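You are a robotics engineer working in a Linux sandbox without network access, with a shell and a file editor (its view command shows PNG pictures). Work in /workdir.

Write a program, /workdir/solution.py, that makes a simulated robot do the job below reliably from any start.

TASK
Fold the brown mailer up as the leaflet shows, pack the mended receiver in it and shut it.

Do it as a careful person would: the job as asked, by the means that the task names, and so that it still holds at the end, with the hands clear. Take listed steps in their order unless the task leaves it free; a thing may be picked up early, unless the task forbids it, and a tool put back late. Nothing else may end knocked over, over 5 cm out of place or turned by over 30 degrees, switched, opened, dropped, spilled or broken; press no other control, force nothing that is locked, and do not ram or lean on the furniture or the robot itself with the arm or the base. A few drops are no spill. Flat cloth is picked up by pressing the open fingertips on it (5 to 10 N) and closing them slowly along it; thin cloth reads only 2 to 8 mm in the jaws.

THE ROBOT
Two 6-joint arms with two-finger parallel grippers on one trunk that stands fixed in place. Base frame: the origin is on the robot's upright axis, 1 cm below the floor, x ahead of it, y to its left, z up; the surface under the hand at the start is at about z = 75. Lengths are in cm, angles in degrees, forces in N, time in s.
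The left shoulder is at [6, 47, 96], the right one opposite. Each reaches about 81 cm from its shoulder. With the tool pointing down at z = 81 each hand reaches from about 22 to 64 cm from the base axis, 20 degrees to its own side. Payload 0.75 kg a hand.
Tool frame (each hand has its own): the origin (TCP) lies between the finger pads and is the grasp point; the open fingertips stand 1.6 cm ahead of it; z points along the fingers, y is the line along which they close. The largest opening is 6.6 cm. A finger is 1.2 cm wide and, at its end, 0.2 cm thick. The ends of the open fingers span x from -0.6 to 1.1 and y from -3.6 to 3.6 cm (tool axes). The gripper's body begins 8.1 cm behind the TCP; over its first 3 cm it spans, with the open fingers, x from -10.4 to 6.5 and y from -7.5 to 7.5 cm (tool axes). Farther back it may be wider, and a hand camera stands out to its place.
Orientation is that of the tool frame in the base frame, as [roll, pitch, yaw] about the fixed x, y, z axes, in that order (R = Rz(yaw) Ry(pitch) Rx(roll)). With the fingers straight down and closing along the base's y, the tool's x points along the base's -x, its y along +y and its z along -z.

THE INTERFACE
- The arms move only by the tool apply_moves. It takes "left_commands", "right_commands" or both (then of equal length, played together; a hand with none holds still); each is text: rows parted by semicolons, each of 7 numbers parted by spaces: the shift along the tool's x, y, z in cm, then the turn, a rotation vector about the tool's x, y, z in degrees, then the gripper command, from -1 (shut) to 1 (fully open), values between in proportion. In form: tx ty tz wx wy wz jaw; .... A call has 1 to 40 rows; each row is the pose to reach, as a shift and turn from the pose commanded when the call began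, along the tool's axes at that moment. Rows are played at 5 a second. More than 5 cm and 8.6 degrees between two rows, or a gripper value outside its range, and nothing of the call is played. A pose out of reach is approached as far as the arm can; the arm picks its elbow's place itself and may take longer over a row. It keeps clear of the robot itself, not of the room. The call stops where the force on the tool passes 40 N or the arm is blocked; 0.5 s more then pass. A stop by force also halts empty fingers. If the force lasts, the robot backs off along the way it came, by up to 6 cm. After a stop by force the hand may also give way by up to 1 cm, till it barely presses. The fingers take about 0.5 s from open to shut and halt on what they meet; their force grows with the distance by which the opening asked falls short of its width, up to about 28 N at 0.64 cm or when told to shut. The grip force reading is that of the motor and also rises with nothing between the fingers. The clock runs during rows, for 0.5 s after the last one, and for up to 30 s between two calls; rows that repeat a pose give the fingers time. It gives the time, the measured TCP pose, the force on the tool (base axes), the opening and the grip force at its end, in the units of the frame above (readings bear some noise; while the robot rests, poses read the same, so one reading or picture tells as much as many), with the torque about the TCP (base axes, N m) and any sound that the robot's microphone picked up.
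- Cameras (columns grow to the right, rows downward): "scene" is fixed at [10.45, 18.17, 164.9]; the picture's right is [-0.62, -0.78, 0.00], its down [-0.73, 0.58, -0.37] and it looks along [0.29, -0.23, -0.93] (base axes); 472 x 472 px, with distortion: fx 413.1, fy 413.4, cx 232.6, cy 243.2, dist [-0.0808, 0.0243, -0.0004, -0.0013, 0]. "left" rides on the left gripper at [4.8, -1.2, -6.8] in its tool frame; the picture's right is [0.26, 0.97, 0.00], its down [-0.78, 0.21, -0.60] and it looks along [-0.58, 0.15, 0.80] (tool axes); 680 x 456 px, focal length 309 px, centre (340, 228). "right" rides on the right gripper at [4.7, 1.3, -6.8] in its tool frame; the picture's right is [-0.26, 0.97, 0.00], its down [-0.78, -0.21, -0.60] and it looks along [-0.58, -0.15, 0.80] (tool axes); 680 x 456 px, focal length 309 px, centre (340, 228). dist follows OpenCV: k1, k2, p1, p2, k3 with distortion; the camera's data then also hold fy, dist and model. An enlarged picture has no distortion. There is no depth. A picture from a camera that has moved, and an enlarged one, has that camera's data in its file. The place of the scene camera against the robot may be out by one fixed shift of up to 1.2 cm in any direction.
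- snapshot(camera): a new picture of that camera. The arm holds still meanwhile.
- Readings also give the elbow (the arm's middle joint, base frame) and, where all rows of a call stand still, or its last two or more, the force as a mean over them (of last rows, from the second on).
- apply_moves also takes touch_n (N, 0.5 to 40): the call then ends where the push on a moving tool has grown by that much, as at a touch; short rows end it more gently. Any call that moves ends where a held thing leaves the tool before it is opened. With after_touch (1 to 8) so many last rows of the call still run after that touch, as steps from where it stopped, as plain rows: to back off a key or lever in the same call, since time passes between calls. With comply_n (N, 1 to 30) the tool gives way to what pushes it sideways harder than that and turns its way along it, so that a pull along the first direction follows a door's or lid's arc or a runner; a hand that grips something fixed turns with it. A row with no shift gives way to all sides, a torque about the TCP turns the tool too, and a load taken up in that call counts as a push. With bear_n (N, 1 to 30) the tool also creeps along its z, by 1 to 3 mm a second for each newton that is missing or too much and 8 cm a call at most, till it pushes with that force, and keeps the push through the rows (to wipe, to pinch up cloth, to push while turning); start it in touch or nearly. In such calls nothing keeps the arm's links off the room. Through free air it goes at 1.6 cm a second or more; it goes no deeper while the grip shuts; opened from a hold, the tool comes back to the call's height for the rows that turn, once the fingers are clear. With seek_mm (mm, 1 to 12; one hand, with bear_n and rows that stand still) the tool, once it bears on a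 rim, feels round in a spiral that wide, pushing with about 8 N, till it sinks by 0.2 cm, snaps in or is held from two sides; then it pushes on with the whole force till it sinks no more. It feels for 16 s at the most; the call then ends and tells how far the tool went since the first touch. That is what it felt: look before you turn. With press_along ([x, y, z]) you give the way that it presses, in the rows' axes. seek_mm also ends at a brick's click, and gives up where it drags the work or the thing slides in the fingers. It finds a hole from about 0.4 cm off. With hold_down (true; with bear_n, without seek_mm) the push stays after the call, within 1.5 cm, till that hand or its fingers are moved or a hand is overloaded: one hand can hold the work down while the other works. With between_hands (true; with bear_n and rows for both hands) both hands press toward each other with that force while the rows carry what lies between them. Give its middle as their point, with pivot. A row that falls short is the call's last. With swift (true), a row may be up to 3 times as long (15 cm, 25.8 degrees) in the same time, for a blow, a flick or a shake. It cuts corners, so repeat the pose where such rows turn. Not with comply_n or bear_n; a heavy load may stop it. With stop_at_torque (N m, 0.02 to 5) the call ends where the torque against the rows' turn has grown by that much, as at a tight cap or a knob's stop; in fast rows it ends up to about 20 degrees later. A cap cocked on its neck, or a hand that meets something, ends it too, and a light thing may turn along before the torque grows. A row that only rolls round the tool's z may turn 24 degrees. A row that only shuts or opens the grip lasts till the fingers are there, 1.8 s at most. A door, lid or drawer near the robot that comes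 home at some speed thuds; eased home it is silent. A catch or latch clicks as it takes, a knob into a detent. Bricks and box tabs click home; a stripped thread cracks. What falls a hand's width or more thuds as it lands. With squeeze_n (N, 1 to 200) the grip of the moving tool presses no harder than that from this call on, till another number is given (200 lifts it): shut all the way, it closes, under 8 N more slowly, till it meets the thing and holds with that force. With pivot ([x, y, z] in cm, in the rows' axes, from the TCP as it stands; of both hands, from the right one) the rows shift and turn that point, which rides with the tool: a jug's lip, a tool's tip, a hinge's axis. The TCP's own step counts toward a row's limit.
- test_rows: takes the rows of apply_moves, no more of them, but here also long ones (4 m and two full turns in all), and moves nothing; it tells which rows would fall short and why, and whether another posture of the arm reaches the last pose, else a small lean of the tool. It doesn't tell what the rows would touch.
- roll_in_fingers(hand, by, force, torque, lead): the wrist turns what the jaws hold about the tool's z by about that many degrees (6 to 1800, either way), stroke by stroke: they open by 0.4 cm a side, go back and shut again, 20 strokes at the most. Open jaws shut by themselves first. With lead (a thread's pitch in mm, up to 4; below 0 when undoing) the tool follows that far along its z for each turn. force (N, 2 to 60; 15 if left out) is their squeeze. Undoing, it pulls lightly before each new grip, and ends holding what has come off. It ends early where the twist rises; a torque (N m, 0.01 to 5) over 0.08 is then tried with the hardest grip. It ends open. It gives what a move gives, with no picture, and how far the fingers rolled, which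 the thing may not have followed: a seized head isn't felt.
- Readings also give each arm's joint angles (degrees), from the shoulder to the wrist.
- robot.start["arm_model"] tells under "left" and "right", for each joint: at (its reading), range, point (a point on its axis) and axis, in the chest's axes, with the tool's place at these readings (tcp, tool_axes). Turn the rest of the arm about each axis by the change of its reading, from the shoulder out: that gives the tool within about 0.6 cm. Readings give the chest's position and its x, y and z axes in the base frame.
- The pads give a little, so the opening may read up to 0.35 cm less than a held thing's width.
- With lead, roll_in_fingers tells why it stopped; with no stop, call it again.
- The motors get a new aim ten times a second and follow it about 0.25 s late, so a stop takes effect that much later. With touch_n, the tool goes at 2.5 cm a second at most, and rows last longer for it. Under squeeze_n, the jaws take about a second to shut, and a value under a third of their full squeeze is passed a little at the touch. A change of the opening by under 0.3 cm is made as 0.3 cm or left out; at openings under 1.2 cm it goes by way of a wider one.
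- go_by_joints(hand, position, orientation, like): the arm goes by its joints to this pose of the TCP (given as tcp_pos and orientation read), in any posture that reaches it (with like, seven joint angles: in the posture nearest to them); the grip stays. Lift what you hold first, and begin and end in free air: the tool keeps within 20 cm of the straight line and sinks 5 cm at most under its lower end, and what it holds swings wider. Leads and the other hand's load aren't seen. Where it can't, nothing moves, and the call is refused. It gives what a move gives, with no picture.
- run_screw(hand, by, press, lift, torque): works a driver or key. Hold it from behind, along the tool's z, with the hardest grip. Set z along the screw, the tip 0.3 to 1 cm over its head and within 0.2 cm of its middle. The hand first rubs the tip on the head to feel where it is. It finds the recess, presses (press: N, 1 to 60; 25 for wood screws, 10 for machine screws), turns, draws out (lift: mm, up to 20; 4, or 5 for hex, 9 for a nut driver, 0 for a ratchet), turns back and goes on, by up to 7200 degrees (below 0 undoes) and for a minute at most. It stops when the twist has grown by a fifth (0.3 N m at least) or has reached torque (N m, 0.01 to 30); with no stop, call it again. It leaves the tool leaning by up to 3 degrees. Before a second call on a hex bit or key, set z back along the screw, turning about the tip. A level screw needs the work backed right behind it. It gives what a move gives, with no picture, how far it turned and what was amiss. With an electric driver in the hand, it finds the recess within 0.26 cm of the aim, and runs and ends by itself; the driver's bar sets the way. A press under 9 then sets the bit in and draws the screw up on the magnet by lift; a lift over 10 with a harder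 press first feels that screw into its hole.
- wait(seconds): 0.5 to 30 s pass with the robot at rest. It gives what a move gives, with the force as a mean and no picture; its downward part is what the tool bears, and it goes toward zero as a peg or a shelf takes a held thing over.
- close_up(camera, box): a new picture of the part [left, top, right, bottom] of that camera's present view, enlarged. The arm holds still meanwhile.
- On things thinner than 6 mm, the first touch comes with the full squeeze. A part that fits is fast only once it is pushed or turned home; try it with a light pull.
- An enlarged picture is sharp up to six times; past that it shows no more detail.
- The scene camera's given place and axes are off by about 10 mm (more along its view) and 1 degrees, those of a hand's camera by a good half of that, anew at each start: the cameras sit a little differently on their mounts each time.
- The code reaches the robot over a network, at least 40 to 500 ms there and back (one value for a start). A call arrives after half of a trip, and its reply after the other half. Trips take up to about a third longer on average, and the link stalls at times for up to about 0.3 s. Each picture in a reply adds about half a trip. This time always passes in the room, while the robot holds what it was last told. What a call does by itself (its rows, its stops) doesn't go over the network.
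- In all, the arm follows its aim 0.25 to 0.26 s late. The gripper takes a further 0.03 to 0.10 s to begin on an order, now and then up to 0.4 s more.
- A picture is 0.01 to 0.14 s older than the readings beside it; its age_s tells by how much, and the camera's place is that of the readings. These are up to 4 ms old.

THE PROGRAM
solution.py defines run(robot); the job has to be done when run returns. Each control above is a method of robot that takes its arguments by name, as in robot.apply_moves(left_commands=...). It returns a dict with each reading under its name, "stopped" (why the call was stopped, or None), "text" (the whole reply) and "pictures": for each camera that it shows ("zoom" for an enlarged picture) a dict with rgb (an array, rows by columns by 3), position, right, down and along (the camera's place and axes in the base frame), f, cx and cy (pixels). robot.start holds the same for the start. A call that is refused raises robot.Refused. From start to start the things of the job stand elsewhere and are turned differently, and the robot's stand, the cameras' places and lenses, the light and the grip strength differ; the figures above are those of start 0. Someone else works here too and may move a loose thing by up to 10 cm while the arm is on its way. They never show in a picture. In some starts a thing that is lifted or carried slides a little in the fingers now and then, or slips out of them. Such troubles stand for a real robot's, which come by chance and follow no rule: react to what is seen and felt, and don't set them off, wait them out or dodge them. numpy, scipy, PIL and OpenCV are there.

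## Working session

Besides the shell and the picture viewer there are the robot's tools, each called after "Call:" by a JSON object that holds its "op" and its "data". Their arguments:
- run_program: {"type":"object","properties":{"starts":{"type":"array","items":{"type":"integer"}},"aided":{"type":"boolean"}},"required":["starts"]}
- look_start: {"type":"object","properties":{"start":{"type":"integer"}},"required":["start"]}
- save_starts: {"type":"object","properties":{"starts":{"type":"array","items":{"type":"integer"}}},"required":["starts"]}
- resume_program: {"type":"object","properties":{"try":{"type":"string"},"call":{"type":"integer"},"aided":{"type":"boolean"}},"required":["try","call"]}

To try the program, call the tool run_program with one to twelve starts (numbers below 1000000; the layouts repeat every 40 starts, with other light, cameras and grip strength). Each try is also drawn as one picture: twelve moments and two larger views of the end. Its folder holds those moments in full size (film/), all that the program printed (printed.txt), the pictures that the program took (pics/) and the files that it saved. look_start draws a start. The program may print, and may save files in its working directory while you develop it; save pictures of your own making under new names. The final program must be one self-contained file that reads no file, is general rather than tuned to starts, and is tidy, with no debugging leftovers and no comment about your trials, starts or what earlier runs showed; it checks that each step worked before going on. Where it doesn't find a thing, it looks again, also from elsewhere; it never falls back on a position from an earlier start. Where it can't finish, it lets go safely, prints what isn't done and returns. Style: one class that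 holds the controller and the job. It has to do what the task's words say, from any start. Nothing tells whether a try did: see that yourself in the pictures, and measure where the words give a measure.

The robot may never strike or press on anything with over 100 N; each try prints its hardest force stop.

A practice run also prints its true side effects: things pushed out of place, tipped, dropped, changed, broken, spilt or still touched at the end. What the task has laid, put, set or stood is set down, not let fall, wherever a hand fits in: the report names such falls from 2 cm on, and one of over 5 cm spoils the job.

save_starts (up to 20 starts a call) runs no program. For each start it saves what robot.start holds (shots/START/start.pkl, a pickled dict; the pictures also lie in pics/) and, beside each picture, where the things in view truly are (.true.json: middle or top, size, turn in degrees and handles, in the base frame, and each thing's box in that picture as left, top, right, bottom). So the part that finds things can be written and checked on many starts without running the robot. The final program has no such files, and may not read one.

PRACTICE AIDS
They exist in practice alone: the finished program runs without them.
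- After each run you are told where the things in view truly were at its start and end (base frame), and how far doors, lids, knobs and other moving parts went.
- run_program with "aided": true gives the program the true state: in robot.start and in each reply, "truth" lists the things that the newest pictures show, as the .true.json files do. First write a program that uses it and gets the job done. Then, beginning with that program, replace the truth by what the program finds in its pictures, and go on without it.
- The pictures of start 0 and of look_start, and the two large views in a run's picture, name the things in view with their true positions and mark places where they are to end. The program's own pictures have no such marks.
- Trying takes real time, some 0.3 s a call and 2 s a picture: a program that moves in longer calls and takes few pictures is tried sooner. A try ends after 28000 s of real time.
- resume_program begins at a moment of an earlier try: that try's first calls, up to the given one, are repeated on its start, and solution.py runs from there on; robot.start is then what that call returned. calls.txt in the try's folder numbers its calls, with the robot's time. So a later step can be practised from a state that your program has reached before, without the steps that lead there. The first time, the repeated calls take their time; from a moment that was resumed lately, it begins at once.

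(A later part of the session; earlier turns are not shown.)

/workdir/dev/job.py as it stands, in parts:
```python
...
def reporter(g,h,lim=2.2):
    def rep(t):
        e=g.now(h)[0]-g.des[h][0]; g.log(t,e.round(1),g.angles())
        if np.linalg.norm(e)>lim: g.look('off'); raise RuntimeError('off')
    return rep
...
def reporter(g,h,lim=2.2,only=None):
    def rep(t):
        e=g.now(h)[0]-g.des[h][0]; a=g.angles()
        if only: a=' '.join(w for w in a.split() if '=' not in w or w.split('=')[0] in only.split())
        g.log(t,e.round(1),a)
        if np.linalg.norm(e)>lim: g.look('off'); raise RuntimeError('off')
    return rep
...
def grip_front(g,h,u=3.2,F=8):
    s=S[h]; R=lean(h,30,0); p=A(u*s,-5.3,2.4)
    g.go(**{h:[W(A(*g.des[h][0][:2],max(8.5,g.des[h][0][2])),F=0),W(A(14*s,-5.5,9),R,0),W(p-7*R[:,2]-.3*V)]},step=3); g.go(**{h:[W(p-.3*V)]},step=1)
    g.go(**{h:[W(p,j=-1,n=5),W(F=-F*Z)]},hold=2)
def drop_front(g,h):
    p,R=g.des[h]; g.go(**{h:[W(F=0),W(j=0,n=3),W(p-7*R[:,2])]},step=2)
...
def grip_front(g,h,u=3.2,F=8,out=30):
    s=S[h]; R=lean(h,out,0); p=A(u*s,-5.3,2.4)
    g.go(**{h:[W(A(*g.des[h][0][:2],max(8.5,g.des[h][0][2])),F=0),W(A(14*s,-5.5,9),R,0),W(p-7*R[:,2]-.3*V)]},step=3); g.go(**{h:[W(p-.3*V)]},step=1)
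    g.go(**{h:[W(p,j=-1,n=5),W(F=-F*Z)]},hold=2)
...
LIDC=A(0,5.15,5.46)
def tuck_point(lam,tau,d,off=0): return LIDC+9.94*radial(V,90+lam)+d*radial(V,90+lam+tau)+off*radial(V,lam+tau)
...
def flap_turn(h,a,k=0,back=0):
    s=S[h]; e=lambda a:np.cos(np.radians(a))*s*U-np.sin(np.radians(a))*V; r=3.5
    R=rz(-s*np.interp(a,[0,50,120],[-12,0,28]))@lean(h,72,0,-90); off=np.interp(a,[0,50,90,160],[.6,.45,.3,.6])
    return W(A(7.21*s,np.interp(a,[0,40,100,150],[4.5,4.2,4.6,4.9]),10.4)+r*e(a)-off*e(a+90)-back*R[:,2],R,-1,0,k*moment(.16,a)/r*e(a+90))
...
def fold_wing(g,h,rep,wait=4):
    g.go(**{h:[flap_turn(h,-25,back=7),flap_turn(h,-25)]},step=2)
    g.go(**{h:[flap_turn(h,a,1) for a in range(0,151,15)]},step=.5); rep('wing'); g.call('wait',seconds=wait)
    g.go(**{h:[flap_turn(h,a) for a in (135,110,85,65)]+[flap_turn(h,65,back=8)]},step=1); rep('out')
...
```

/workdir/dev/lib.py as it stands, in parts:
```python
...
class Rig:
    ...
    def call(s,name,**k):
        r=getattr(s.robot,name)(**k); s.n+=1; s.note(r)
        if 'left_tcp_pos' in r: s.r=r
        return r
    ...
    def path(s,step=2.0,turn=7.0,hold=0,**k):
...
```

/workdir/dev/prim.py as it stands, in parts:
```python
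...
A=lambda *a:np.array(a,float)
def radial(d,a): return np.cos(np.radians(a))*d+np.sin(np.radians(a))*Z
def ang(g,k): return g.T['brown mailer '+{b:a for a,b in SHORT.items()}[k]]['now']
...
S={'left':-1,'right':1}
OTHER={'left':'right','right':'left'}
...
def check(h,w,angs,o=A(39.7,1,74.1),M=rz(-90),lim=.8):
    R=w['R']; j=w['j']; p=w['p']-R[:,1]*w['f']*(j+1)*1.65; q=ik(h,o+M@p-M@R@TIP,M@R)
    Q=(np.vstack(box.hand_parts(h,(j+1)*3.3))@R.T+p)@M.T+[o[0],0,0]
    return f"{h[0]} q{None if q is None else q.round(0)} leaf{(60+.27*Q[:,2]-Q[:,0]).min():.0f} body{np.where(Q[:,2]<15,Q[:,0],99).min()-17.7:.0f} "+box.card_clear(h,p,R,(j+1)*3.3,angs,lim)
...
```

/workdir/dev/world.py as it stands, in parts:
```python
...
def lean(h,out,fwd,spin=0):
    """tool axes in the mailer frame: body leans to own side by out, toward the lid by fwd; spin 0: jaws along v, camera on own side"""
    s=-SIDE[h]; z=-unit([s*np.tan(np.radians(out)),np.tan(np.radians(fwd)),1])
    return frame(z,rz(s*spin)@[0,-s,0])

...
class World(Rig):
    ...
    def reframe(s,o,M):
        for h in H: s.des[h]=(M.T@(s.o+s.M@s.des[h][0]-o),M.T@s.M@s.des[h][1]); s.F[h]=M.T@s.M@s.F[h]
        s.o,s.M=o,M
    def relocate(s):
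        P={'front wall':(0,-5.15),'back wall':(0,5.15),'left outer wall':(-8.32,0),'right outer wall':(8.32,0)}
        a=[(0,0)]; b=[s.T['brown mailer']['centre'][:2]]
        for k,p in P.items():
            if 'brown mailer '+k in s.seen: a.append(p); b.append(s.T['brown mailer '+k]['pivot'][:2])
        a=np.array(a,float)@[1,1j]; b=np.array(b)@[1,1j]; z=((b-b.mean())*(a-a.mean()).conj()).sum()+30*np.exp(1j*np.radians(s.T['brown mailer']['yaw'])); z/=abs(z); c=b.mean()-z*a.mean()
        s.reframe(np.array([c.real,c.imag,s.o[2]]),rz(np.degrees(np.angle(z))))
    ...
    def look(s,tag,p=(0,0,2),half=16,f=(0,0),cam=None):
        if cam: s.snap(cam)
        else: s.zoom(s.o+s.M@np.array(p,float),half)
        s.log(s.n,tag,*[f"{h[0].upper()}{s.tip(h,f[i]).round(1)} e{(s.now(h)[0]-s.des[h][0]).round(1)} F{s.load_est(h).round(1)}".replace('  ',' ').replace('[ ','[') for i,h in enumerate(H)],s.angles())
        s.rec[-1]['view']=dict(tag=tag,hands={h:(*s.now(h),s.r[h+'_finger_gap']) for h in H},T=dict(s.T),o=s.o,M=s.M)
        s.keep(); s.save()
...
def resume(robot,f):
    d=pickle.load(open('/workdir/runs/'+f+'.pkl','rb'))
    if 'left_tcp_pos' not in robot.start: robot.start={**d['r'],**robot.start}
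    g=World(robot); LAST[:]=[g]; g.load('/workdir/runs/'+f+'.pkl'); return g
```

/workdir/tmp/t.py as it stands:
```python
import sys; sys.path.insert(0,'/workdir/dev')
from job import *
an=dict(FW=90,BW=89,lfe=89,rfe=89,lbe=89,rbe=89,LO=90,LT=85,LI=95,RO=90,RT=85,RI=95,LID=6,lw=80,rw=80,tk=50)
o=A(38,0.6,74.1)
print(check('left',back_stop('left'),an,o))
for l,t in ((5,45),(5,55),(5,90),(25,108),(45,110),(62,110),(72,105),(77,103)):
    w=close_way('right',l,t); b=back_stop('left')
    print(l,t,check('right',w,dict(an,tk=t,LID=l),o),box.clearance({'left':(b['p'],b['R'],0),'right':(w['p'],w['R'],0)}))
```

```bash
cd /workdir && cat >> dev/job.py <<'E'
def back_stop(h,u=.5,off=.4,F=0): return W(A(u*S[h],5.3+off,3.3),lean(h,54,39,0),-1,0,-F*V)
def close_way(h,lam,tau,k=1,d=2.3,u=2.5,spin=90):
    s=S[h]; t=lam+tau; R=lean(h,np.interp(t,[60,180],[55,62]),np.interp(t,[60,120,150,180],[15,0,-10,-36]),spin); n=radial(V,t)
    return W(tuck_point(lam,tau,d,.15+.49*abs(n@R[:,0])+.21*abs(n@R[:,1]))+u*s*U,R,-1,0,-k*4.5*radial(V,lam+90))
E
python3 tmp/t.py; sed -i "s/close_way('right',l,t)/close_way('right',l,t,spin=-90)/" tmp/t.py; python3 tmp/t.py
```

```text
l q[ 33.  64.  54.  62.  73. -97.] leaf6 body23 LID/rail@9.4:0.13 lw/rail@9.5:0.14 BW/f-@-0.2:0.15 BW/f+@-0.4:0.21 LID/f-@1.6:0.23 lw/f-@5.9:0.73
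5 45 r q[  36.   32.   88.   67.   54. -176.] leaf17 body81 tk/f+@0.1:-0.17 tk/f-@0.2:0.0 (np.float64(2.9079914982934416), 'left cam/table')
5 55 r q[  36.   31.   89.   67.   53. -176.] leaf18 body81 tk/f+@0.1:-0.13 tk/f-@0.1:0.05 (np.float64(2.9079914982934416), 'left cam/table')
5 90 r q[ 38.  30.  97.  77.  46. 167.] leaf18 body19 tk/f+@0.0:-0.02 tk/f-@-0.3:0.14 (np.float64(2.9079914982934416), 'left cam/table')
25 108 r q[ 42.  27. 109.  97.  38. 138.] leaf21 body16 tk/f+@3.4:0.01 tk/f-@-0.3:0.17 LID/f+@4.6:0.41 rw/f+@4.2:0.5 (np.float64(2.9079914982934416), 'left cam/table')
45 110 r q[ 46.  28. 116. 120.  36. 109.] leaf24 body4 tk/f+@3.8:-0.24 LID/f+@4.8:0.13 tk/f-@0.1:0.15 rw/f+@4.4:0.18 LID/f-@3.3:0.55 (np.float64(2.9079914982934416), 'left cam/table')
62 110 r q[ 51.  31. 121. 147.  38.  73.] leaf26 body1 tk/f+@4.0:-0.25 LID/f+@4.8:0.07 tk/f-@0.1:0.15 rw/f+@4.4:0.18 LID/f-@3.2:0.54 (np.float64(2.9079914982934416), 'left cam/table')
72 105 r q[ 53.  34. 122. 156.  41.  62.] leaf26 body-0 tk/f+@4.0:-0.22 LID/f+@4.8:0.04 tk/f-@0.1:0.14 rw/f+@4.4:0.24 FW/f+@-0.3:0.3 FW/f-@-0.5:0.32 LID/f-@3.2:0.5 (np.float64(2.9079914982934416), 'left cam/table')
77 103 r q[ 54.  36. 123. 160.  43.  57.] leaf27 body-1 FW/f+@0.3:-0.3 tk/f+@4.0:-0.19 FW/f-@0.1:-0.11 LID/f+@4.8:0.03 tk/f-@0.1:0.13 rw/f+@4.4:0.26 LID/f-@3.2:0.49 RO/f+@4.9:0.68 RI/f+@4.3:0.76 RT/f+@4.3:0.76 (np.float64(2.5196726450349303), 'right dummy/table')
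l q[ 33.  64.  54.  62.  73. -97.] leaf6 body23 LID/rail@9.4:0.13 lw/rail@9.5:0.14 BW/f-@-0.2:0.15 BW/f+@-0.4:0.21 LID/f-@1.6:0.23 lw/f-@5.9:0.73
5 45 r q[36. 32. 87. 66. 54.  5.] leaf12 body81 tk/f-@0.1:-0.17 tk/f+@0.2:0.0 (np.float64(2.9079914982934416), 'left cam/table')
5 55 r q[36. 32. 88. 67. 54.  4.] leaf12 body81 tk/f-@0.1:-0.13 tk/f+@0.1:0.05 (np.float64(2.9079914982934416), 'left cam/table')
5 90 r q[ 37.  30.  95.  76.  46. -13.] leaf13 body20 tk/f-@0.0:-0.02 tk/f+@-0.3:0.14 LID/f-@4.0:0.73 (np.float64(2.9079914982934416), 'left cam/table')
25 108 r q[ 41.  28. 108.  96.  39. -41.] leaf17 body17 tk/f-@4.0:-0.2 LID/f-@4.6:0.07 tk/f+@-0.3:0.21 rw/f-@4.2:0.26 LID/f+@2.7:0.73 (np.float64(2.9079914982934416), 'left cam/table')
45 110 r q[ 45.  28. 115. 118.  36. -70.] leaf20 body9 tk/f-@4.0:-0.45 LID/f-@4.8:-0.22 rw/f-@4.4:-0.08 tk/f+@0.1:0.15 LID/f+@3.1:0.37 (np.float64(2.9079914982934416), 'left cam/table')
62 110 r q[  50.   31.  121.  146.   38. -106.] leaf23 body6 tk/f-@4.1:-0.43 LID/f-@4.8:-0.28 rw/f-@4.4:-0.06 tk/f+@0.1:0.15 LID/f+@2.9:0.37 (np.float64(2.9079914982934416), 'left cam/table')
72 105 r q[  52.   34.  122.  155.   41. -117.] leaf25 body6 tk/f-@4.1:-0.45 LID/f-@4.8:-0.31 rw/f-@4.4:0.0 tk/f+@0.1:0.14 FW/f-@-0.3:0.3 FW/f+@-0.5:0.32 LID/f+@3.0:0.34 (np.float64(2.9079914982934416), 'left cam/table')
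77 103 r q[  53.   35.  122.  159.   42. -122.] leaf25 body5 tk/f-@4.1:-0.46 LID/f-@4.8:-0.32 FW/f-@0.3:-0.3 FW/f+@0.1:-0.11 rw/f-@4.5:0.02 tk/f+@0.1:0.14 LID/f+@3.0:0.32 RO/f-@4.9:0.68 RI/f-@4.3:0.76 RT/f-@4.3:0.76 (np.float64(2.9079914982934416), 'left cam/table')
```

```bash
cd /workdir && cat >> dev/job.py <<'E'
def close_way(h,lam,tau,k=1,d=2.3,u=2.5,off=0):
    s=S[h]; t=lam+tau; R=rv(U,np.interp(t,[60,180],[5,27]))@lean(h,4,0,-90); n=radial(V,t)
    return W(tuck_point(lam,tau,d,off+.15+.49*abs(n@R[:,0]))+u*s*U,R,.2,0,-k*4.5*radial(V,lam+90))
E
sed -i "s/,spin=-90//" tmp/t.py; python3 tmp/t.py; sed -i "s/o=A(38,0.6/o=A(39,-3/" tmp/t.py; python3 tmp/t.py | cut -c1-60
```

```text
l q[ 33.  64.  54.  62.  73. -97.] leaf6 body23 LID/rail@9.4:0.13 lw/rail@9.5:0.14 BW/f-@-0.2:0.15 BW/f+@-0.4:0.21 LID/f-@1.6:0.23 lw/f-@5.9:0.73
5 45 r q[53. 43. 49. -2. 82. 53.] leaf17 body81 tk/f-@0.2:-0.14 tk/f+@-0.1:-0.04 (np.float64(2.9079914982934416), 'left cam/table')
5 55 r q[53. 43. 51. -2. 81. 53.] leaf17 body81 tk/f-@0.1:-0.12 tk/f+@0.0:-0.02 (np.float64(2.9079914982934416), 'left cam/table')
5 90 r q[55. 39. 61. -8. 70. 57.] leaf19 body81 tk/f-@-0.0:-0.11 tk/f+@-0.2:0.08 (np.float64(2.9079914982934416), 'left cam/table')
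25 108 r q[ 61.  34.  75. -16.  59.  67.] leaf24 body19 tk/f-@-0.1:-0.03 tk/f+@-0.3:0.2 (np.float64(2.9079914982934416), 'left cam/table')
45 110 r q[ 65.  33.  83. -23.  52.  76.] leaf26 body14 tk/f-@-0.0:0.06 tk/f+@-0.3:0.15 (np.float64(2.9079914982934416), 'left cam/table')
62 110 r q[ 67.  34.  87. -30.  48.  84.] leaf28 body6 tk/f-@-0.2:0.05 tk/f+@-0.2:0.19 LID/f-@1.9:0.58 LID/f+@1.6:0.69 (np.float64(2.9079914982934416), 'left cam/table')
72 105 r q[ 68.  36.  89. -33.  46.  88.] leaf28 body5 tk/f-@-0.2:0.03 tk/f+@-0.1:0.18 FW/f-@-0.5:0.35 LID/f-@2.0:0.42 LID/f+@1.7:0.54 FW/f+@-0.8:0.61 (np.float64(2.9079914982934416), 'left cam/table')
77 103 r q[ 68.  37.  89. -34.  45.  90.] leaf28 body5 FW/f-@0.2:-0.19 tk/f-@-0.2:0.03 tk/f+@-0.1:0.17 LID/f-@2.1:0.32 FW/f+@-0.4:0.35 LID/f+@1.8:0.44 (np.float64(2.9079914982934416), 'left cam/table')
l q[ 35.  73.  36.  61.  76. -87.] leaf5 body24 LID/rail@9.4
5 45 r q[49. 37. 60. -1. 77. 49.] leaf16 body81 tk/f-@0.2:-0
5 55 r q[50. 37. 61. -1. 76. 50.] leaf16 body81 tk/f-@0.1:-0
5 90 r q[52. 33. 70. -7. 66. 54.] leaf18 body81 tk/f-@-0.0:-
25 108 r q[ 57.  29.  84. -16.  55.  65.] leaf23 body20 tk/f
45 110 r q[ 61.  28.  91. -24.  48.  75.] leaf25 body15 tk/f
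62 110 r q[ 64.  30.  96. -31.  43.  84.] leaf27 body7 tk/f-
72 105 r q[ 65.  31.  97. -35.  41.  88.] leaf27 body6 tk/f-
77 103 r q[ 65.  32.  98. -37.  40.  91.] leaf27 body6 FW/f-
```

```bash
cd /workdir && cat >> dev/job.py <<'E'
def close_lid(g,h,rep):
    o=OTHER[h]; s=S[h]
    g.go(**{o:[W(A(-19*s,0,9)),back_stop(o,16,2.5),back_stop(o,.5,1.6)]},step=2.5); g.go(**{o:back_stop(o)},step=.5)
    w=close_way(h,5,40,0); g.go(**{h:[W(A(18*s,0,21)),W(w['p']+2*Z,w['R'],.2),w]},step=2.5); g.look('ready')
    for l,t in ((5,65),(8,90),(25,106),(45,110),(55,111),(62,111),(68,108),(74,104)):
        g.go(**{h:close_way(h,l,t)},step=.6,hold=0); rep((l,t))
        if l in (62,74): g.look('l')
E
cat > solution.py <<'E'
import sys; sys.path.insert(0,'/workdir/dev')
from job import *
@guarded
def run(robot):
    g=resume(robot,'087_start21/state211'); h='right'; o='left'; rep=reporter(g,h,only='LID lw rw tk'); g.relocate()
    drop_front(g,h); g.go(right=W(A(18,-2,11)))
    grip_front(g,o); fold_wing(g,h,rep); drop_front(g,o); g.look('wings'); g.relocate()
    close_lid(g,h,rep)
E
```

```text
(no output)
```

Call:
{"op": "resume_program", "data": {"try": "087_start21", "call": 211, "aided": true}}

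```text
start 21: the program ran to its end; ended at 598 s after 12 calls; force stops 0; side effects: none; picture: runs/088_start21/film.png
truly, at the start (base frame, cm): brown mailer middle [37.2, 6.4, 74.3], turned -95.0 degrees; mended receiver middle [53.9, -18.9, 75.3], turned -1.0 degrees; brown mailer inside top [37.6, 6.4, 74.4], turned -95.0 degrees; brown mailer left front ear middle [30.4, 17.2, 74.3], turned to -0.0 degrees (shut 90.0, open 0.0); brown mailer left outer wall middle [38.1, 17.4, 74.3], turned to -0.0 degrees (shut 90.0, open 0.0); brown mailer front wall middle [29.4, 7.1, 74.3], turned to 0.0 degrees (shut 90.0, open 0.0); brown mailer left wall top middle [38.4, 20.3, 74.3], turned to -0.0 degrees (shut 90.0, open 0.0); brown mailer left inner wall middle [38.6, 23.2, 74.3], turned to -0.0 degrees (shut 90.0, open 0.0); brown mailer left back ear middle [45.7, 15.9, 74.3], turned to 0.0 degrees (shut 90.0, open 0.0); brown mailer back wall middle [45.0, 5.7, 74.3], turned to -0.0 degrees (shut 90.0, open 0.0); brown mailer right front ear middle [28.7, -3.1, 74.3], turned to -0.0 degrees (shut 90.0, open 0.0); brown mailer right outer wall middle [36.3, -4.6, 74.3], turned to -0.0 degrees (shut 90.0, open 0.0); brown mailer right inner wall middle [35.8, -10.4, 74.3], turned to -0.0 degrees (shut 90.0, open 0.0); brown mailer right wall top middle [36.0, -7.5, 74.3], turned to -0.0 degrees (shut 90.0, open 0.0); brown mailer left lid wing middle [53.4, 14.2, 74.3], turned to 0.0 degrees (shut 90.0, open 0.0); brown mailer right back ear middle [44.0, -4.4, 74.3], turned to 0.0 degrees (shut 90.0, open 0.0)
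truly, at the end (base frame, cm): brown mailer middle [38.2, -0.4, 74.3], turned -101.0 degrees; mended receiver middle [38.2, -0.7, 75.6], turned 78.0 degrees; brown mailer inside top [38.6, -0.4, 74.4], turned -101.0 degrees; brown mailer left wall top middle [39.8, 7.5, 79.6], turned to 81.5 degrees (shut 90.0, open 0.0); brown mailer left front ear middle [36.9, 8.1, 76.8], turned to 89.4 degrees (shut 90.0, open 0.0); brown mailer left lid wing middle [42.3, 6.6, 84.3], turned to 75.7 degrees (shut 90.0, open 0.0); brown mailer left inner wall middle [39.7, 7.1, 77.1], turned to 97.7 degrees (shut 90.0, open 0.0); brown mailer left outer wall middle [39.9, 7.8, 76.9], turned to 89.5 degrees (shut 90.0, open 0.0); brown mailer front wall middle [33.1, 0.7, 76.9], turned to 89.1 degrees (shut 90.0, open 0.0); brown mailer right lid wing middle [39.3, -7.9, 84.3], turned to 91.7 degrees (shut 90.0, open 0.0); brown mailer right wall top middle [36.6, -8.2, 79.6], turned to 82.8 degrees (shut 90.0, open 0.0); brown mailer tuck flap middle [39.9, -0.7, 90.6], turned to 51.2 degrees (shut 90.0, open 0.0); brown mailer lid middle [42.6, -1.2, 84.5], turned to 8.8 degrees (shut 90.0, open 0.0); brown mailer right outer wall middle [36.6, -8.6, 76.9], turned to 89.5 degrees (shut 90.0, open 0.0); brown mailer right inner wall middle [36.7, -7.9, 77.1], turned to 96.4 degrees (shut 90.0, open 0.0); brown mailer right front ear middle [33.7, -7.6, 76.8], turned to 89.4 degrees (shut 90.0, open 0.0)
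truly, parts that move: brown mailer left front ear turns from 90 (shut) to 0 (open) degrees: -0 at the start, -0 to 89.5 on the way, 89.4 at the end; brown mailer left outer wall turns from 90 (shut) to 0 (open) degrees: -0 at the start, -0 to 89.5 on the way, 89.5 at the end; brown mailer front wall turns from 90 (shut) to 0 (open) degrees: 0 at the start, 0 to 90.6 on the way, 89.1 at the end; brown mailer left wall top turns from 90 (shut) to 0 (open) degrees: -0 at the start, -0 to 81.6 on the way, 81.5 at the end; brown mailer left inner wall turns from 90 (shut) to 0 (open) degrees: -0 at the start, -0 to 97.7 on the way, 97.7 at the end; brown mailer left back ear turns from 90 (shut) to 0 (open) degrees: 0 at the start, 0 to 89.5 on the way, 89.4 at the end; brown mailer back wall turns from 90 (shut) to 0 (open) degrees: -0 at the start, -0 to 91.5 on the way, 89.6 at the end; brown mailer right front ear turns from 90 (shut) to 0 (open) degrees: -0 at the start, -0 to 89.4 on the way, 89.4 at the end
ABORT RuntimeError('left cannot reach [47.1   3.91 78.5 ]') ['run:110', 'run:8', 'close_lid:355', 'go:85', 'read:48', 'true:44']
```

```bash
cd /workdir && N=4 ./show 4 340
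```

```text
runs/088_start21
wing [0.2 0.2 0.1] LID=22 lw=85 rw=158 tk=51 | [38.8, -0.8, 74.3] -101.0 t0
out [-0.1 -0.2 0.1] LID=22 lw=85 rw=92 tk=51 | [38.8, -0.8, 74.3] -101.0 t0
223 wings L[-6.7 -5.3 8.5] e[-0. -0. 0.] F[-1. -0.6 7.2] R[16.5 0.4 13. ] e[-0.1 -0.2 0.1] F[1. -0.6 -1.2] FW=89 lfe=89 lbe=89 LO=90 LT=82 LI=98 RO=90 RT=83 RI=96 LID=9 lw=76 rw=92 tk=51 | [38.2, -0.4, 74.3] -101.0 t0
 clearance 224 -0.6 left body/leaflet
ABORT RuntimeError('left cannot reach [47.1   3.91 78.5 ]') ['run:110', 'run:8', 'close_lid:355', 'go:85', 'read:48', 'true:44']
```

View /workdir/tmp/a.png

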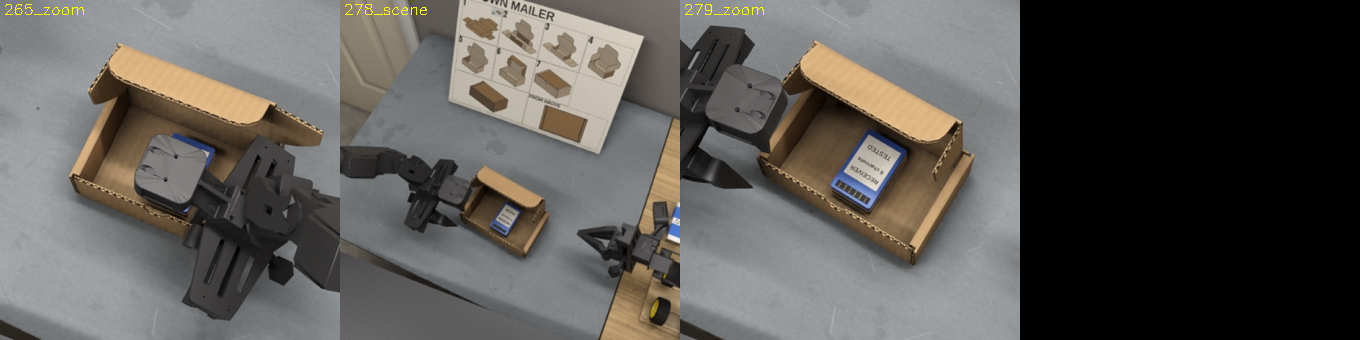

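```bash
cd /workdir && cat >> dev/job.py <<'E'
def grip_front(g,h,u=3.2,F=8,out=30,z=2.4):
    s=S[h]; R=lean(h,out,0); p=A(u*s,-5.3,z)
    g.go(**{h:[W(A(*g.des[h][0][:2],max(8.5,g.des[h][0][2])),F=0),W(A(14*s,-5.5,9),R,0),W(p-7*R[:,2]-.3*V)]},step=3); g.go(**{h:[W(p-.3*V)]},step=1)
    g.go(**{h:[W(p,j=-1,n=5),W(F=-F*Z)]},hold=2)
def close_lid(g,h,rep):
    o=OTHER[h]; s=S[h]
    g.go(**{o:[W(A(-19*s,0,9)),W(A(-14*s,9,5),lean(o,45,10),-1),W(A(-3*s,8,3.5),lean(o,52,28))]},step=2.5); g.go(**{o:back_stop(o)},step=.5)
    w=close_way(h,5,40,0); g.go(**{h:[W(A(18*s,0,21)),W(w['p']+2*Z,w['R'],.2),w]},step=2.5); g.look('ready')
    for l,t in ((5,65),(8,90),(25,106),(45,110),(55,111),(62,111),(68,108),(74,104)):
        g.go(**{h:close_way(h,l,t)},step=.6,hold=0); rep((l,t))
        if l in (62,74): g.look('l')
E
cat > solution.py <<'E'
import sys; sys.path.insert(0,'/workdir/dev')
from job import *
@guarded
def run(robot):
    g=resume(robot,'087_start21/state209'); h='left'; g.call('wait',seconds=4)
    g.go(**{h:[flap_turn(h,a) for a in (135,110,85,65)]+[flap_turn(h,65,back=8)]},step=1)
    h='right'; o='left'; rep=reporter(g,h,only='LID lw rw tk'); g.relocate()
    drop_front(g,h); g.go(right=W(A(18,-2,11))); rep('free')
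    grip_front(g,o,3.7,8,35,3.4); rep('held'); fold_wing(g,h,rep); drop_front(g,o); g.look('wings'); g.relocate()
    close_lid(g,h,rep)
E
```

```text
(no output)
```

Call:
{"op": "resume_program", "data": {"try": "087_start21", "call": 209, "aided": true}}

```text
start 21: the program ran to its end; ended at 626 s after 28 calls; force stops 0; side effects: post box back is still touched; post box flap is still touched; picture: runs/089_start21/film.png
truly, at the start (base frame, cm): brown mailer middle [37.2, 6.4, 74.3], turned -95.0 degrees; mended receiver middle [53.9, -18.9, 75.3], turned -1.0 degrees; brown mailer inside top [37.6, 6.4, 74.4], turned -95.0 degrees; brown mailer left front ear middle [30.4, 17.2, 74.3], turned to -0.0 degrees (shut 90.0, open 0.0); brown mailer left outer wall middle [38.1, 17.4, 74.3], turned to -0.0 degrees (shut 90.0, open 0.0); brown mailer front wall middle [29.4, 7.1, 74.3], turned to 0.0 degrees (shut 90.0, open 0.0); brown mailer left wall top middle [38.4, 20.3, 74.3], turned to -0.0 degrees (shut 90.0, open 0.0); brown mailer left inner wall middle [38.6, 23.2, 74.3], turned to -0.0 degrees (shut 90.0, open 0.0); brown mailer left back ear middle [45.7, 15.9, 74.3], turned to 0.0 degrees (shut 90.0, open 0.0); brown mailer back wall middle [45.0, 5.7, 74.3], turned to -0.0 degrees (shut 90.0, open 0.0); brown mailer right front ear middle [28.7, -3.1, 74.3], turned to -0.0 degrees (shut 90.0, open 0.0); brown mailer right outer wall middle [36.3, -4.6, 74.3], turned to -0.0 degrees (shut 90.0, open 0.0); brown mailer right inner wall middle [35.8, -10.4, 74.3], turned to -0.0 degrees (shut 90.0, open 0.0); brown mailer right wall top middle [36.0, -7.5, 74.3], turned to -0.0 degrees (shut 90.0, open 0.0); brown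 mailer left lid wing middle [53.4, 14.2, 74.3], turned to 0.0 degrees (shut 90.0, open 0.0); brown mailer right back ear middle [44.0, -4.4, 74.3], turned to 0.0 degrees (shut 90.0, open 0.0)
truly, at the end (base frame, cm): brown mailer middle [39.3, 0.8, 74.3], turned -84.0 degrees; brown mailer back wall middle [44.4, 1.3, 76.9], turned to 90.9 degrees (shut 90.0, open 0.0); brown mailer tuck flap middle [33.3, 0.1, 79.0], turned to 63.6 degrees (shut 90.0, open 0.0); brown mailer front wall middle [34.2, 0.2, 76.9], turned to 90.1 degrees (shut 90.0, open 0.0); brown mailer lid middle [39.4, 0.8, 80.2], turned to 81.6 degrees (shut 90.0, open 0.0); brown mailer right front ear middle [37.2, -7.5, 76.8], turned to 89.4 degrees (shut 90.0, open 0.0); brown mailer right lid wing middle [39.8, -6.5, 78.3], turned to 88.5 degrees (shut 90.0, open 0.0); brown mailer right wall top middle [40.1, -7.2, 79.6], turned to 83.0 degrees (shut 90.0, open 0.0); brown mailer left lid wing middle [38.4, 7.9, 78.3], turned to 88.5 degrees (shut 90.0, open 0.0); brown mailer left inner wall middle [38.5, 8.4, 77.1], turned to 97.6 degrees (shut 90.0, open 0.0); brown mailer left wall top middle [38.5, 8.7, 79.6], turned to 81.6 degrees (shut 90.0, open 0.0); brown mailer right inner wall middle [40.1, -6.8, 77.1], turned to 96.1 degrees (shut 90.0, open 0.0); brown mailer left outer wall middle [38.5, 9.1, 76.9], turned to 89.5 degrees (shut 90.0, open 0.0); brown mailer right outer wall middle [40.1, -7.6, 76.9], turned to 89.5 degrees (shut 90.0, open 0.0); leaflet middle [73.1, 4.1, 87.4], turned -93.0 degrees; racing wheel middle [29.7, -37.6, 77.7], turned -4.0 degrees
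truly, parts that move: brown mailer left front ear turns from 90 (shut) to 0 (open) degrees: -0 at the start, -0 to 89.5 on the way, 89.4 at the end; brown mailer left outer wall turns from 90 (shut) to 0 (open) degrees: -0 at the start, -0 to 89.5 on the way, 89.5 at the end; brown mailer front wall turns from 90 (shut) to 0 (open) degrees: 0 at the start, 0 to 90.6 on the way, 90.1 at the end; brown mailer left wall top turns from 90 (shut) to 0 (open) degrees: -0 at the start, -0 to 81.6 on the way, 81.6 at the end; brown mailer left inner wall turns from 90 (shut) to 0 (open) degrees: -0 at the start, -0 to 97.6 on the way, 97.6 at the end; brown mailer left back ear turns from 90 (shut) to 0 (open) degrees: 0 at the start, 0 to 89.5 on the way, 89.4 at the end; brown mailer back wall turns from 90 (shut) to 0 (open) degrees: -0 at the start, -0 to 91.5 on the way, 90.9 at the end; brown mailer right front ear turns from 90 (shut) to 0 (open) degrees: -0 at the start, -0 to 89.4 on the way, 89.4 at the end
```

```bash
cd /workdir && N=3 ./show 3 400
```

```text
runs/089_start21
free [-0.1 -0.2 0. ] LID=5 lw=86 tk=51 | [37.9, 0.6, 74.3] -93.0 t0
held [-0.1 -0.2 0. ] LID=6 lw=88 | [37.7, 0.6, 74.3] -93.0 t0
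wing [0.3 0.4 0.1] lw=89 rw=136 tk=51 | [37.7, 0.7, 74.3] -92.0 t0
out [-0.1 -0.2 0.1] LID=5 lw=89 rw=78 | [37.7, 0.7, 74.3] -92.0 t0
223 wings L[-7.7 -5.4 9.1] e[0. -0.1 -0. ] F[0.4 0.3 -2.4] R[16.5 0.4 13. ] e[-0.1 -0.2 0.1] F[-0.7 0.8 -1.9] FW=90 lfe=89 lbe=89 LO=90 LT=82 LI=98 RO=90 RT=83 RI=96 LID=5 lw=86 rw=78 tk=51 | [37.8, 0.6, 74.3] -92.0 t0
227 ready L[-0.5 5.6 3.4] e[0. -0.1 0.1] F[0.1 0. -1.8] R[2.5 3. 17.2] e[-0. -0.1 -0.1] F[1.7 -1.1 4. ] FW=90 BW=89 lfe=89 lbe=89 LO=90 LT=82 LI=98 RT=83 RI=96 LID=5 lw=86 rw=78 tk=51 | [37.8, 0.6, 74.3] -92.0 t0
(5, 65) [0.2 -0.2 -0.4] LID=10 lw=86 rw=78 tk=65 | [37.8, 0.6, 74.3] -92.0 t0
(8, 90) [0.2 -0.1 -0. ] LID=13 lw=86 rw=78 tk=87 | [37.8, 0.6, 74.3] -92.0 t0
(25, 106) [0.2 0.5 0.9] LID=24 lw=86 rw=78 tk=90 | [37.8, 0.6, 74.3] -92.0 t0
(45, 110) [0.4 1.1 1.2] LID=44 lw=87 rw=87 tk=84 | [38.6, 0.5, 74.3] -87.0 t0
(55, 111) [0.4 0.6 -0. ] LID=64 lw=88 rw=88 tk=70 | [39.2, 0.8, 74.3] -86.0 t0
(62, 111) [0.4 0.7 -0.1] LID=71 lw=88 rw=88 tk=68 | [39.3, 0.8, 74.3] -85.0 t0
234 l L[-1.1 6.5 3.5] e[-0.6 0.8 0.2] F[1.3 -0.6 -2.6] R[2.9 -3.8 7.9] e[0.4 0.7 -0.1] F[0.7 2.1 2. ] FW=90 BW=91 lbe=89 LO=90 LT=82 LI=98 RO=90 RT=83 RI=96 LID=71 lw=88 rw=88 tk=68 | [39.3, 0.8, 74.3] -85.0 t0
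(68, 108) [0.5 0.8 -0. ] LID=76 lw=88 rw=88 tk=67 | [39.3, 0.8, 74.3] -85.0 t0
(74, 104) [0.6 1. 0.1] LID=81 lw=88 rw=88 tk=64 | [39.3, 0.8, 74.3] -84.0 t0
237 l L[-1.2 6.5 3.5] e[-0.7 0.8 0.2] F[1.4 -0.5 -2.6] R[3.1 -4.1 6.1] e[0.6 1. 0.1] F[-0.3 2.5 4.2] FW=90 BW=91 rfe=89 lbe=89 LO=90 LT=82 LI=98 RT=83 RI=96 LID=82 lw=88 rw=88 tk=64 | [39.3, 0.8, 74.3] -84.0 t0
```

View /workdir/tmp/a.png

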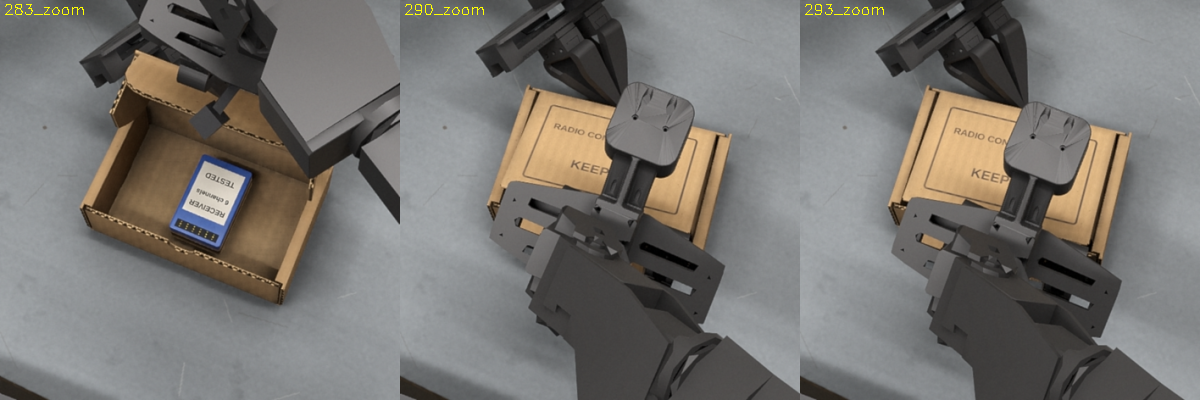

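```bash
cd /workdir && cat > solution.py <<'E'
import sys; sys.path.insert(0,'/workdir/dev')
from job import *
@guarded
def run(robot):
    g=resume(robot,'089_start21/state227'); h='right'; o='left'; rep0=reporter(g,h,only='LID lw rw tk')
    def rep(x):
        l,t=ang(g,'LID'),ang(g,'tk'); e=g.now(h)[0]-tuck_point(l,t,0)-g.M.T@(A(*g.T['brown mailer']['centre'])-g.o)+.15*Z
        rep0((x,round(e@radial(V,90+l+t),1),round(e@radial(V,l+t),1)))
    for l,t,d in ((5,45,3.8),(6,65,3.7),(8,95,3.5),(20,115,3.4),(35,118,3.3),(50,118,3.3),(62,118,3.3),(68,113,3.1),(73,108,2.7)):
        w=close_way(h,l,t,(t>50)*1.,d,1.5); w['F']=w['F']+(t>100)*.7*radial(V,l+180)
        g.go(**{h:w,o:W(F=-.9*w['F'][1]*V)},step=.6,hold=0); rep((l,t))
        if l in (62,73): g.look('l')
E
```

```text
(no output)
```

Call:
{"op": "resume_program", "data": {"try": "089_start21", "call": 227, "aided": true}}

```text
start 21: the program ran to its end; ended at 626 s after 9 calls; force stops 0; side effects: post box back is still touched; picture: runs/090_start21/film.png
truly, at the start (base frame, cm): brown mailer middle [37.2, 6.4, 74.3], turned -95.0 degrees; mended receiver middle [53.9, -18.9, 75.3], turned -1.0 degrees; brown mailer inside top [37.6, 6.4, 74.4], turned -95.0 degrees; brown mailer left front ear middle [30.4, 17.2, 74.3], turned to -0.0 degrees (shut 90.0, open 0.0); brown mailer left outer wall middle [38.1, 17.4, 74.3], turned to -0.0 degrees (shut 90.0, open 0.0); brown mailer front wall middle [29.4, 7.1, 74.3], turned to 0.0 degrees (shut 90.0, open 0.0); brown mailer left wall top middle [38.4, 20.3, 74.3], turned to -0.0 degrees (shut 90.0, open 0.0); brown mailer left inner wall middle [38.6, 23.2, 74.3], turned to -0.0 degrees (shut 90.0, open 0.0); brown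 mailer left back ear middle [45.7, 15.9, 74.3], turned to 0.0 degrees (shut 90.0, open 0.0); brown mailer back wall middle [45.0, 5.7, 74.3], turned to -0.0 degrees (shut 90.0, open 0.0); brown mailer right front ear middle [28.7, -3.1, 74.3], turned to -0.0 degrees (shut 90.0, open 0.0); brown mailer right outer wall middle [36.3, -4.6, 74.3], turned to -0.0 degrees (shut 90.0, open 0.0); brown mailer right inner wall middle [35.8, -10.4, 74.3], turned to -0.0 degrees (shut 90.0, open 0.0); brown mailer right wall top middle [36.0, -7.5, 74.3], turned to -0.0 degrees (shut 90.0, open 0.0); brown mailer left lid wing middle [53.4, 14.2, 74.3], turned to 0.0 degrees (shut 90.0, open 0.0); brown mailer right back ear middle [44.0, -4.4, 74.3], turned to 0.0 degrees (shut 90.0, open 0.0)
truly, at the end (base frame, cm): brown mailer middle [36.0, 0.2, 74.3], turned -91.0 degrees; mended receiver middle [36.1, 0.0, 75.6], turned 88.0 degrees; brown mailer inside top [36.4, 0.2, 74.4], turned -91.0 degrees; brown mailer back wall middle [41.2, 0.2, 76.9], turned to 90.8 degrees (shut 90.0, open 0.0); brown mailer right wall top middle [35.9, -7.8, 79.6], turned to 82.7 degrees (shut 90.0, open 0.0); brown mailer right lid wing middle [38.4, -7.4, 84.3], turned to 78.4 degrees (shut 90.0, open 0.0); brown mailer lid middle [40.5, 0.2, 84.5], turned to 6.8 degrees (shut 90.0, open 0.0); brown mailer front wall middle [30.9, 0.3, 76.9], turned to 90.1 degrees (shut 90.0, open 0.0); brown mailer right inner wall middle [35.9, -7.4, 77.1], turned to 96.4 degrees (shut 90.0, open 0.0); brown mailer right front ear middle [33.0, -7.7, 76.8], turned to 89.4 degrees (shut 90.0, open 0.0); brown mailer right outer wall middle [35.9, -8.1, 76.9], turned to 89.5 degrees (shut 90.0, open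 0.0); brown mailer right back ear middle [38.8, -7.8, 76.7], turned to 89.4 degrees (shut 90.0, open 0.0); brown mailer tuck flap middle [37.6, 0.2, 90.2], turned to 62.3 degrees (shut 90.0, open 0.0); brown mailer left inner wall middle [36.2, 7.9, 77.1], turned to 97.6 degrees (shut 90.0, open 0.0); brown mailer left wall top middle [36.2, 8.3, 79.6], turned to 81.6 degrees (shut 90.0, open 0.0); brown mailer left lid wing middle [38.7, 7.5, 84.3], turned to 86.0 degrees (shut 90.0, open 0.0)
truly, parts that move: brown mailer left front ear turns from 90 (shut) to 0 (open) degrees: -0 at the start, -0 to -0 on the way, -0 at the end; brown mailer left outer wall turns from 90 (shut) to 0 (open) degrees: -0 at the start, -0 to 89.5 on the way, 89.5 at the end; brown mailer front wall turns from 90 (shut) to 0 (open) degrees: 0 at the start, 0 to 90.2 on the way, 90.1 at the end; brown mailer left wall top turns from 90 (shut) to 0 (open) degrees: -0 at the start, -0 to 81.6 on the way, 81.6 at the end; brown mailer left inner wall turns from 90 (shut) to 0 (open) degrees: -0 at the start, -0 to 97.6 on the way, 97.6 at the end; brown mailer left back ear turns from 90 (shut) to 0 (open) degrees: 0 at the start, 0 to 0 on the way, 0 at the end; brown mailer back wall turns from 90 (shut) to 0 (open) degrees: -0 at the start, -0 to 91 on the way, 90.8 at the end; brown mailer right front ear turns from 90 (shut) to 0 (open) degrees: -0 at the start, -0 to 89.4 on the way, 89.4 at the end
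ABORT RuntimeError('off') ['run:110', 'run:11', 'rep:8', 'rep:151']
```

```bash
cd /workdir && N=2 ./show 3 400
```

```text
runs/090_start21
((5, 45), np.float64(3.4), np.float64(0.7)) [0. -0.1 -0.4] LID=6 lw=86 rw=78 tk=51 | [37.8, 0.6, 74.3] -92.0 t0
((6, 65), np.float64(3.0), np.float64(0.5)) [0.2 -0. -0.3] LID=9 lw=86 rw=78 tk=66 | [37.8, 0.6, 74.3] -92.0 t0
((8, 95), np.float64(2.9), np.float64(0.2)) [0.2 0.1 -0.1] LID=11 lw=86 rw=78 tk=97 | [37.8, 0.6, 74.3] -92.0 t0
((20, 115), np.float64(3.0), np.float64(0.5)) [0.2 0.1 0.3] LID=21 lw=86 rw=78 tk=116 | [37.8, 0.6, 74.3] -92.0 t0
((35, 118), np.float64(3.4), np.float64(-6.0)) [0.8 0.5 -0.1] LID=7 lw=86 rw=78 tk=63 | [37.1, 0.4, 74.3] -91.0 t0
((50, 118), np.float64(2.1), np.float64(-8.5)) [1.2 1.4 -0.6] LID=7 lw=86 rw=78 tk=62 | [36.6, 0.3, 74.3] -91.0 t0
((62, 118), np.float64(1.2), np.float64(-10.0)) [1.3 1.8 -0.4] LID=7 lw=86 rw=78 tk=62 | [36.1, 0.3, 74.3] -91.0 t0
236 off L[0.3 3.4 2.8] e[0.8 -2.3 -0.5] F[0.5 0.2 -2.1] R[2.8 -2.4 6.4] e[1.3 1.8 -0.4] F[0.9 -0.5 -0.2] FW=90 BW=91 rfe=89 rbe=89 LO=90 LT=82 LI=98 RO=90 RT=83 RI=96 LID=7 lw=86 rw=78 tk=62 | [36.0, 0.2, 74.3] -91.0 t0
ABORT RuntimeError('off') ['run:110', 'run:11', 'rep:8', 'rep:151']
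```

```bash
cd /workdir && cat >> dev/job.py <<'E'
def ridge_way(h,lam,tau,fwd,gap=None,F=0,d=3.3,out=10):
    """near fingertip on the tuck, far one on the lid"""
    R=rv(U,-fwd)@lean(h,out,0); B=tuck_point(lam,tau,d,.15); e=radial(V,-fwd); n=radial(V,lam)
    gap=gap or ((LIDC-B)@n+.15)/(e@n)
    return W(B+e*gap/2+.5*S[h]*U,R,gap/3.3-1,0,F)
def lid_press(h,lam,fwd,gap,F,a=2.4,out=10):
    R=rv(U,-fwd)@lean(h,out,0); e=radial(V,-fwd)
    return W(LIDC+(9.94-a)*radial(V,90+lam)+.15*radial(V,lam)-e*gap/2+.5*S[h]*U,R,gap/3.3-1,0,-F*Z)
E
cat > tmp/t.py <<'E'
import sys; sys.path.insert(0,'/workdir/dev')
from job import *
an=dict(FW=90,BW=89,lfe=89,rfe=89,lbe=89,rbe=89,LO=90,LT=85,LI=95,RO=90,RT=85,RI=95,LID=6,lw=88,rw=88,tk=50)
o=A(38,0.6,74.1); h='right'
for l,t,f,gp in ((5,45,5,6),(8,90,10,5),(18,120,12,4.5),(20,120,12,None),(45,120,-13,None),(68,120,-36,None)):
    w=ridge_way(h,l,t,f,gp); print(l,t,round((w['j']+1)*3.3,2),check(h,w,dict(an,tk=t,LID=l),o))
print(w['p'],lid_press(h,68,-36,3.2,0)['p'])
for l,t,f,gp in ((70,103,-32,4.2),(80,97,-22,5),(90,90,-12,5)):
    w=lid_press(h,l,f,gp,0); print(l,t,check(h,w,dict(an,tk=t,LID=l),o))
E
python3 tmp/t.py
```

```text
5 45 6.0 r qNone leaf16 body81 tk/f+@0.4:-0.26
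8 90 5.0 r q[ 48.  57.  29.  14.  93. -40.] leaf16 body21 tk/f+@-0.1:-0.06 LID/f-@-0.9:0.79
18 120 4.5 r q[ 49.  56.  36.  16.  88. -41.] leaf16 body20 tk/f+@-0.2:0.06 LID/f-@-0.5:0.39
20 120 3.64 r q[ 49.  54.  40.  16.  87. -41.] leaf17 body20 LID/f-@0.1:-0.14 tk/f+@-0.2:0.04
45 120 3.64 r q[ 59.  38.  75.  -7.  52. -28.] leaf23 body14 LID/f-@0.0:-0.15 tk/f+@-0.2:0.04
68 120 3.64 r q[ 68.  37.  90. -49.  39.  11.] leaf25 body4 LID/f-@-0.0:-0.13 tk/f+@-0.2:0.03 FW/f+@0.6:0.74
[ 0.5  -2.28  6.96] [ 0.5  -3.08  7.48]
70 103 r q[ 69.  36.  90. -42.  39.   5.] leaf26 body3 LID/f-@-0.0:-0.12 FW/f+@-0.5:0.32 tk/f+@-0.7:0.52
80 97 r q[ 66.  37.  87. -24.  40. -10.] leaf26 body4 LID/f-@-0.0:-0.1
90 90 r q[ 62.  39.  82.  -8.  45. -23.] leaf26 body6 LID/f-@-0.0:-0.08
```

```bash
cd /workdir && cat >> dev/job.py <<'E'
def carry(g,h,x,y,yaw):
    p,R=g.des[h]; g.go(**{h:W(F=0)}); g.reframe(A(x,y,g.o[2]),rz(yaw)); g.go(**{h:W(p,R)})
E
cat > solution.py <<'E'
import sys; sys.path.insert(0,'/workdir/dev')
from job import *
@guarded
def run(robot):
    g=resume(robot,'089_start21/state223'); h='right'; o='left'; rep0=reporter(g,h,only='LID tk'); g.relocate()
    def rep(x):
        l,t=ang(g,'LID'),ang(g,'tk'); c=tuck_point(l,t,0)+g.M.T@(A(*g.T['brown mailer']['centre'])-g.o)-.15*Z; e=g.tip(h,1)-c; a=g.tip(h,-1)-c
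        rep0(f"{x} B{e@radial(V,90+l+t):.1f},{e@radial(V,l+t):.1f} A{-a@radial(V,90+l):.1f},{a@radial(V,l):.1f} gap{g.r[h+'_finger_gap']} {g.r[h+'_grip_force']}")
    g.go(right=W(A(24,0,14))); grip_front(g,o,3.7,8,35,3.4); carry(g,o,38,-6,-90); drop_front(g,o); g.go(left=W(A(-20,-3,10))); g.look('moved'); g.relocate()
    w=ridge_way(h,5,42,5,6); g.go(**{h:[W(A(18,0,21)),W(w['p']+2*Z,w['R'],w['j']),w]},step=2.5); g.look('ready')
    for l,t,f,gp,F in ((6,65,7,5.6,4),(8,95,10,5,4),(16,118,12,4.6,4),(20,120,12,None,1),(32,120,0,None,1.5),(45,120,-12,None,2),(58,120,-24,None,2),(68,120,-33,None,2)):
        g.go(**{h:ridge_way(h,l,t,f,gp,-F*Z,3.6 if t<100 else 3.3)},step=.6,hold=0); rep((l,t))
        if l in (20,68): g.look('l')
    for l,f,gp,F in ((72,-28,4.2,3),(80,-20,5.6,4),(90,-10,5.6,8)):
        g.go(**{h:lid_press(h,l,f,gp,F,3.3)},step=.6); rep(l)
    g.look('shut'); g.go(**{h:[W(F=0),W(A(3,-2,14)),W(A(18,-2,14))]}); g.look('free'); g.call('wait',seconds=20); g.look('later')
E
```

```text
(no output)
```

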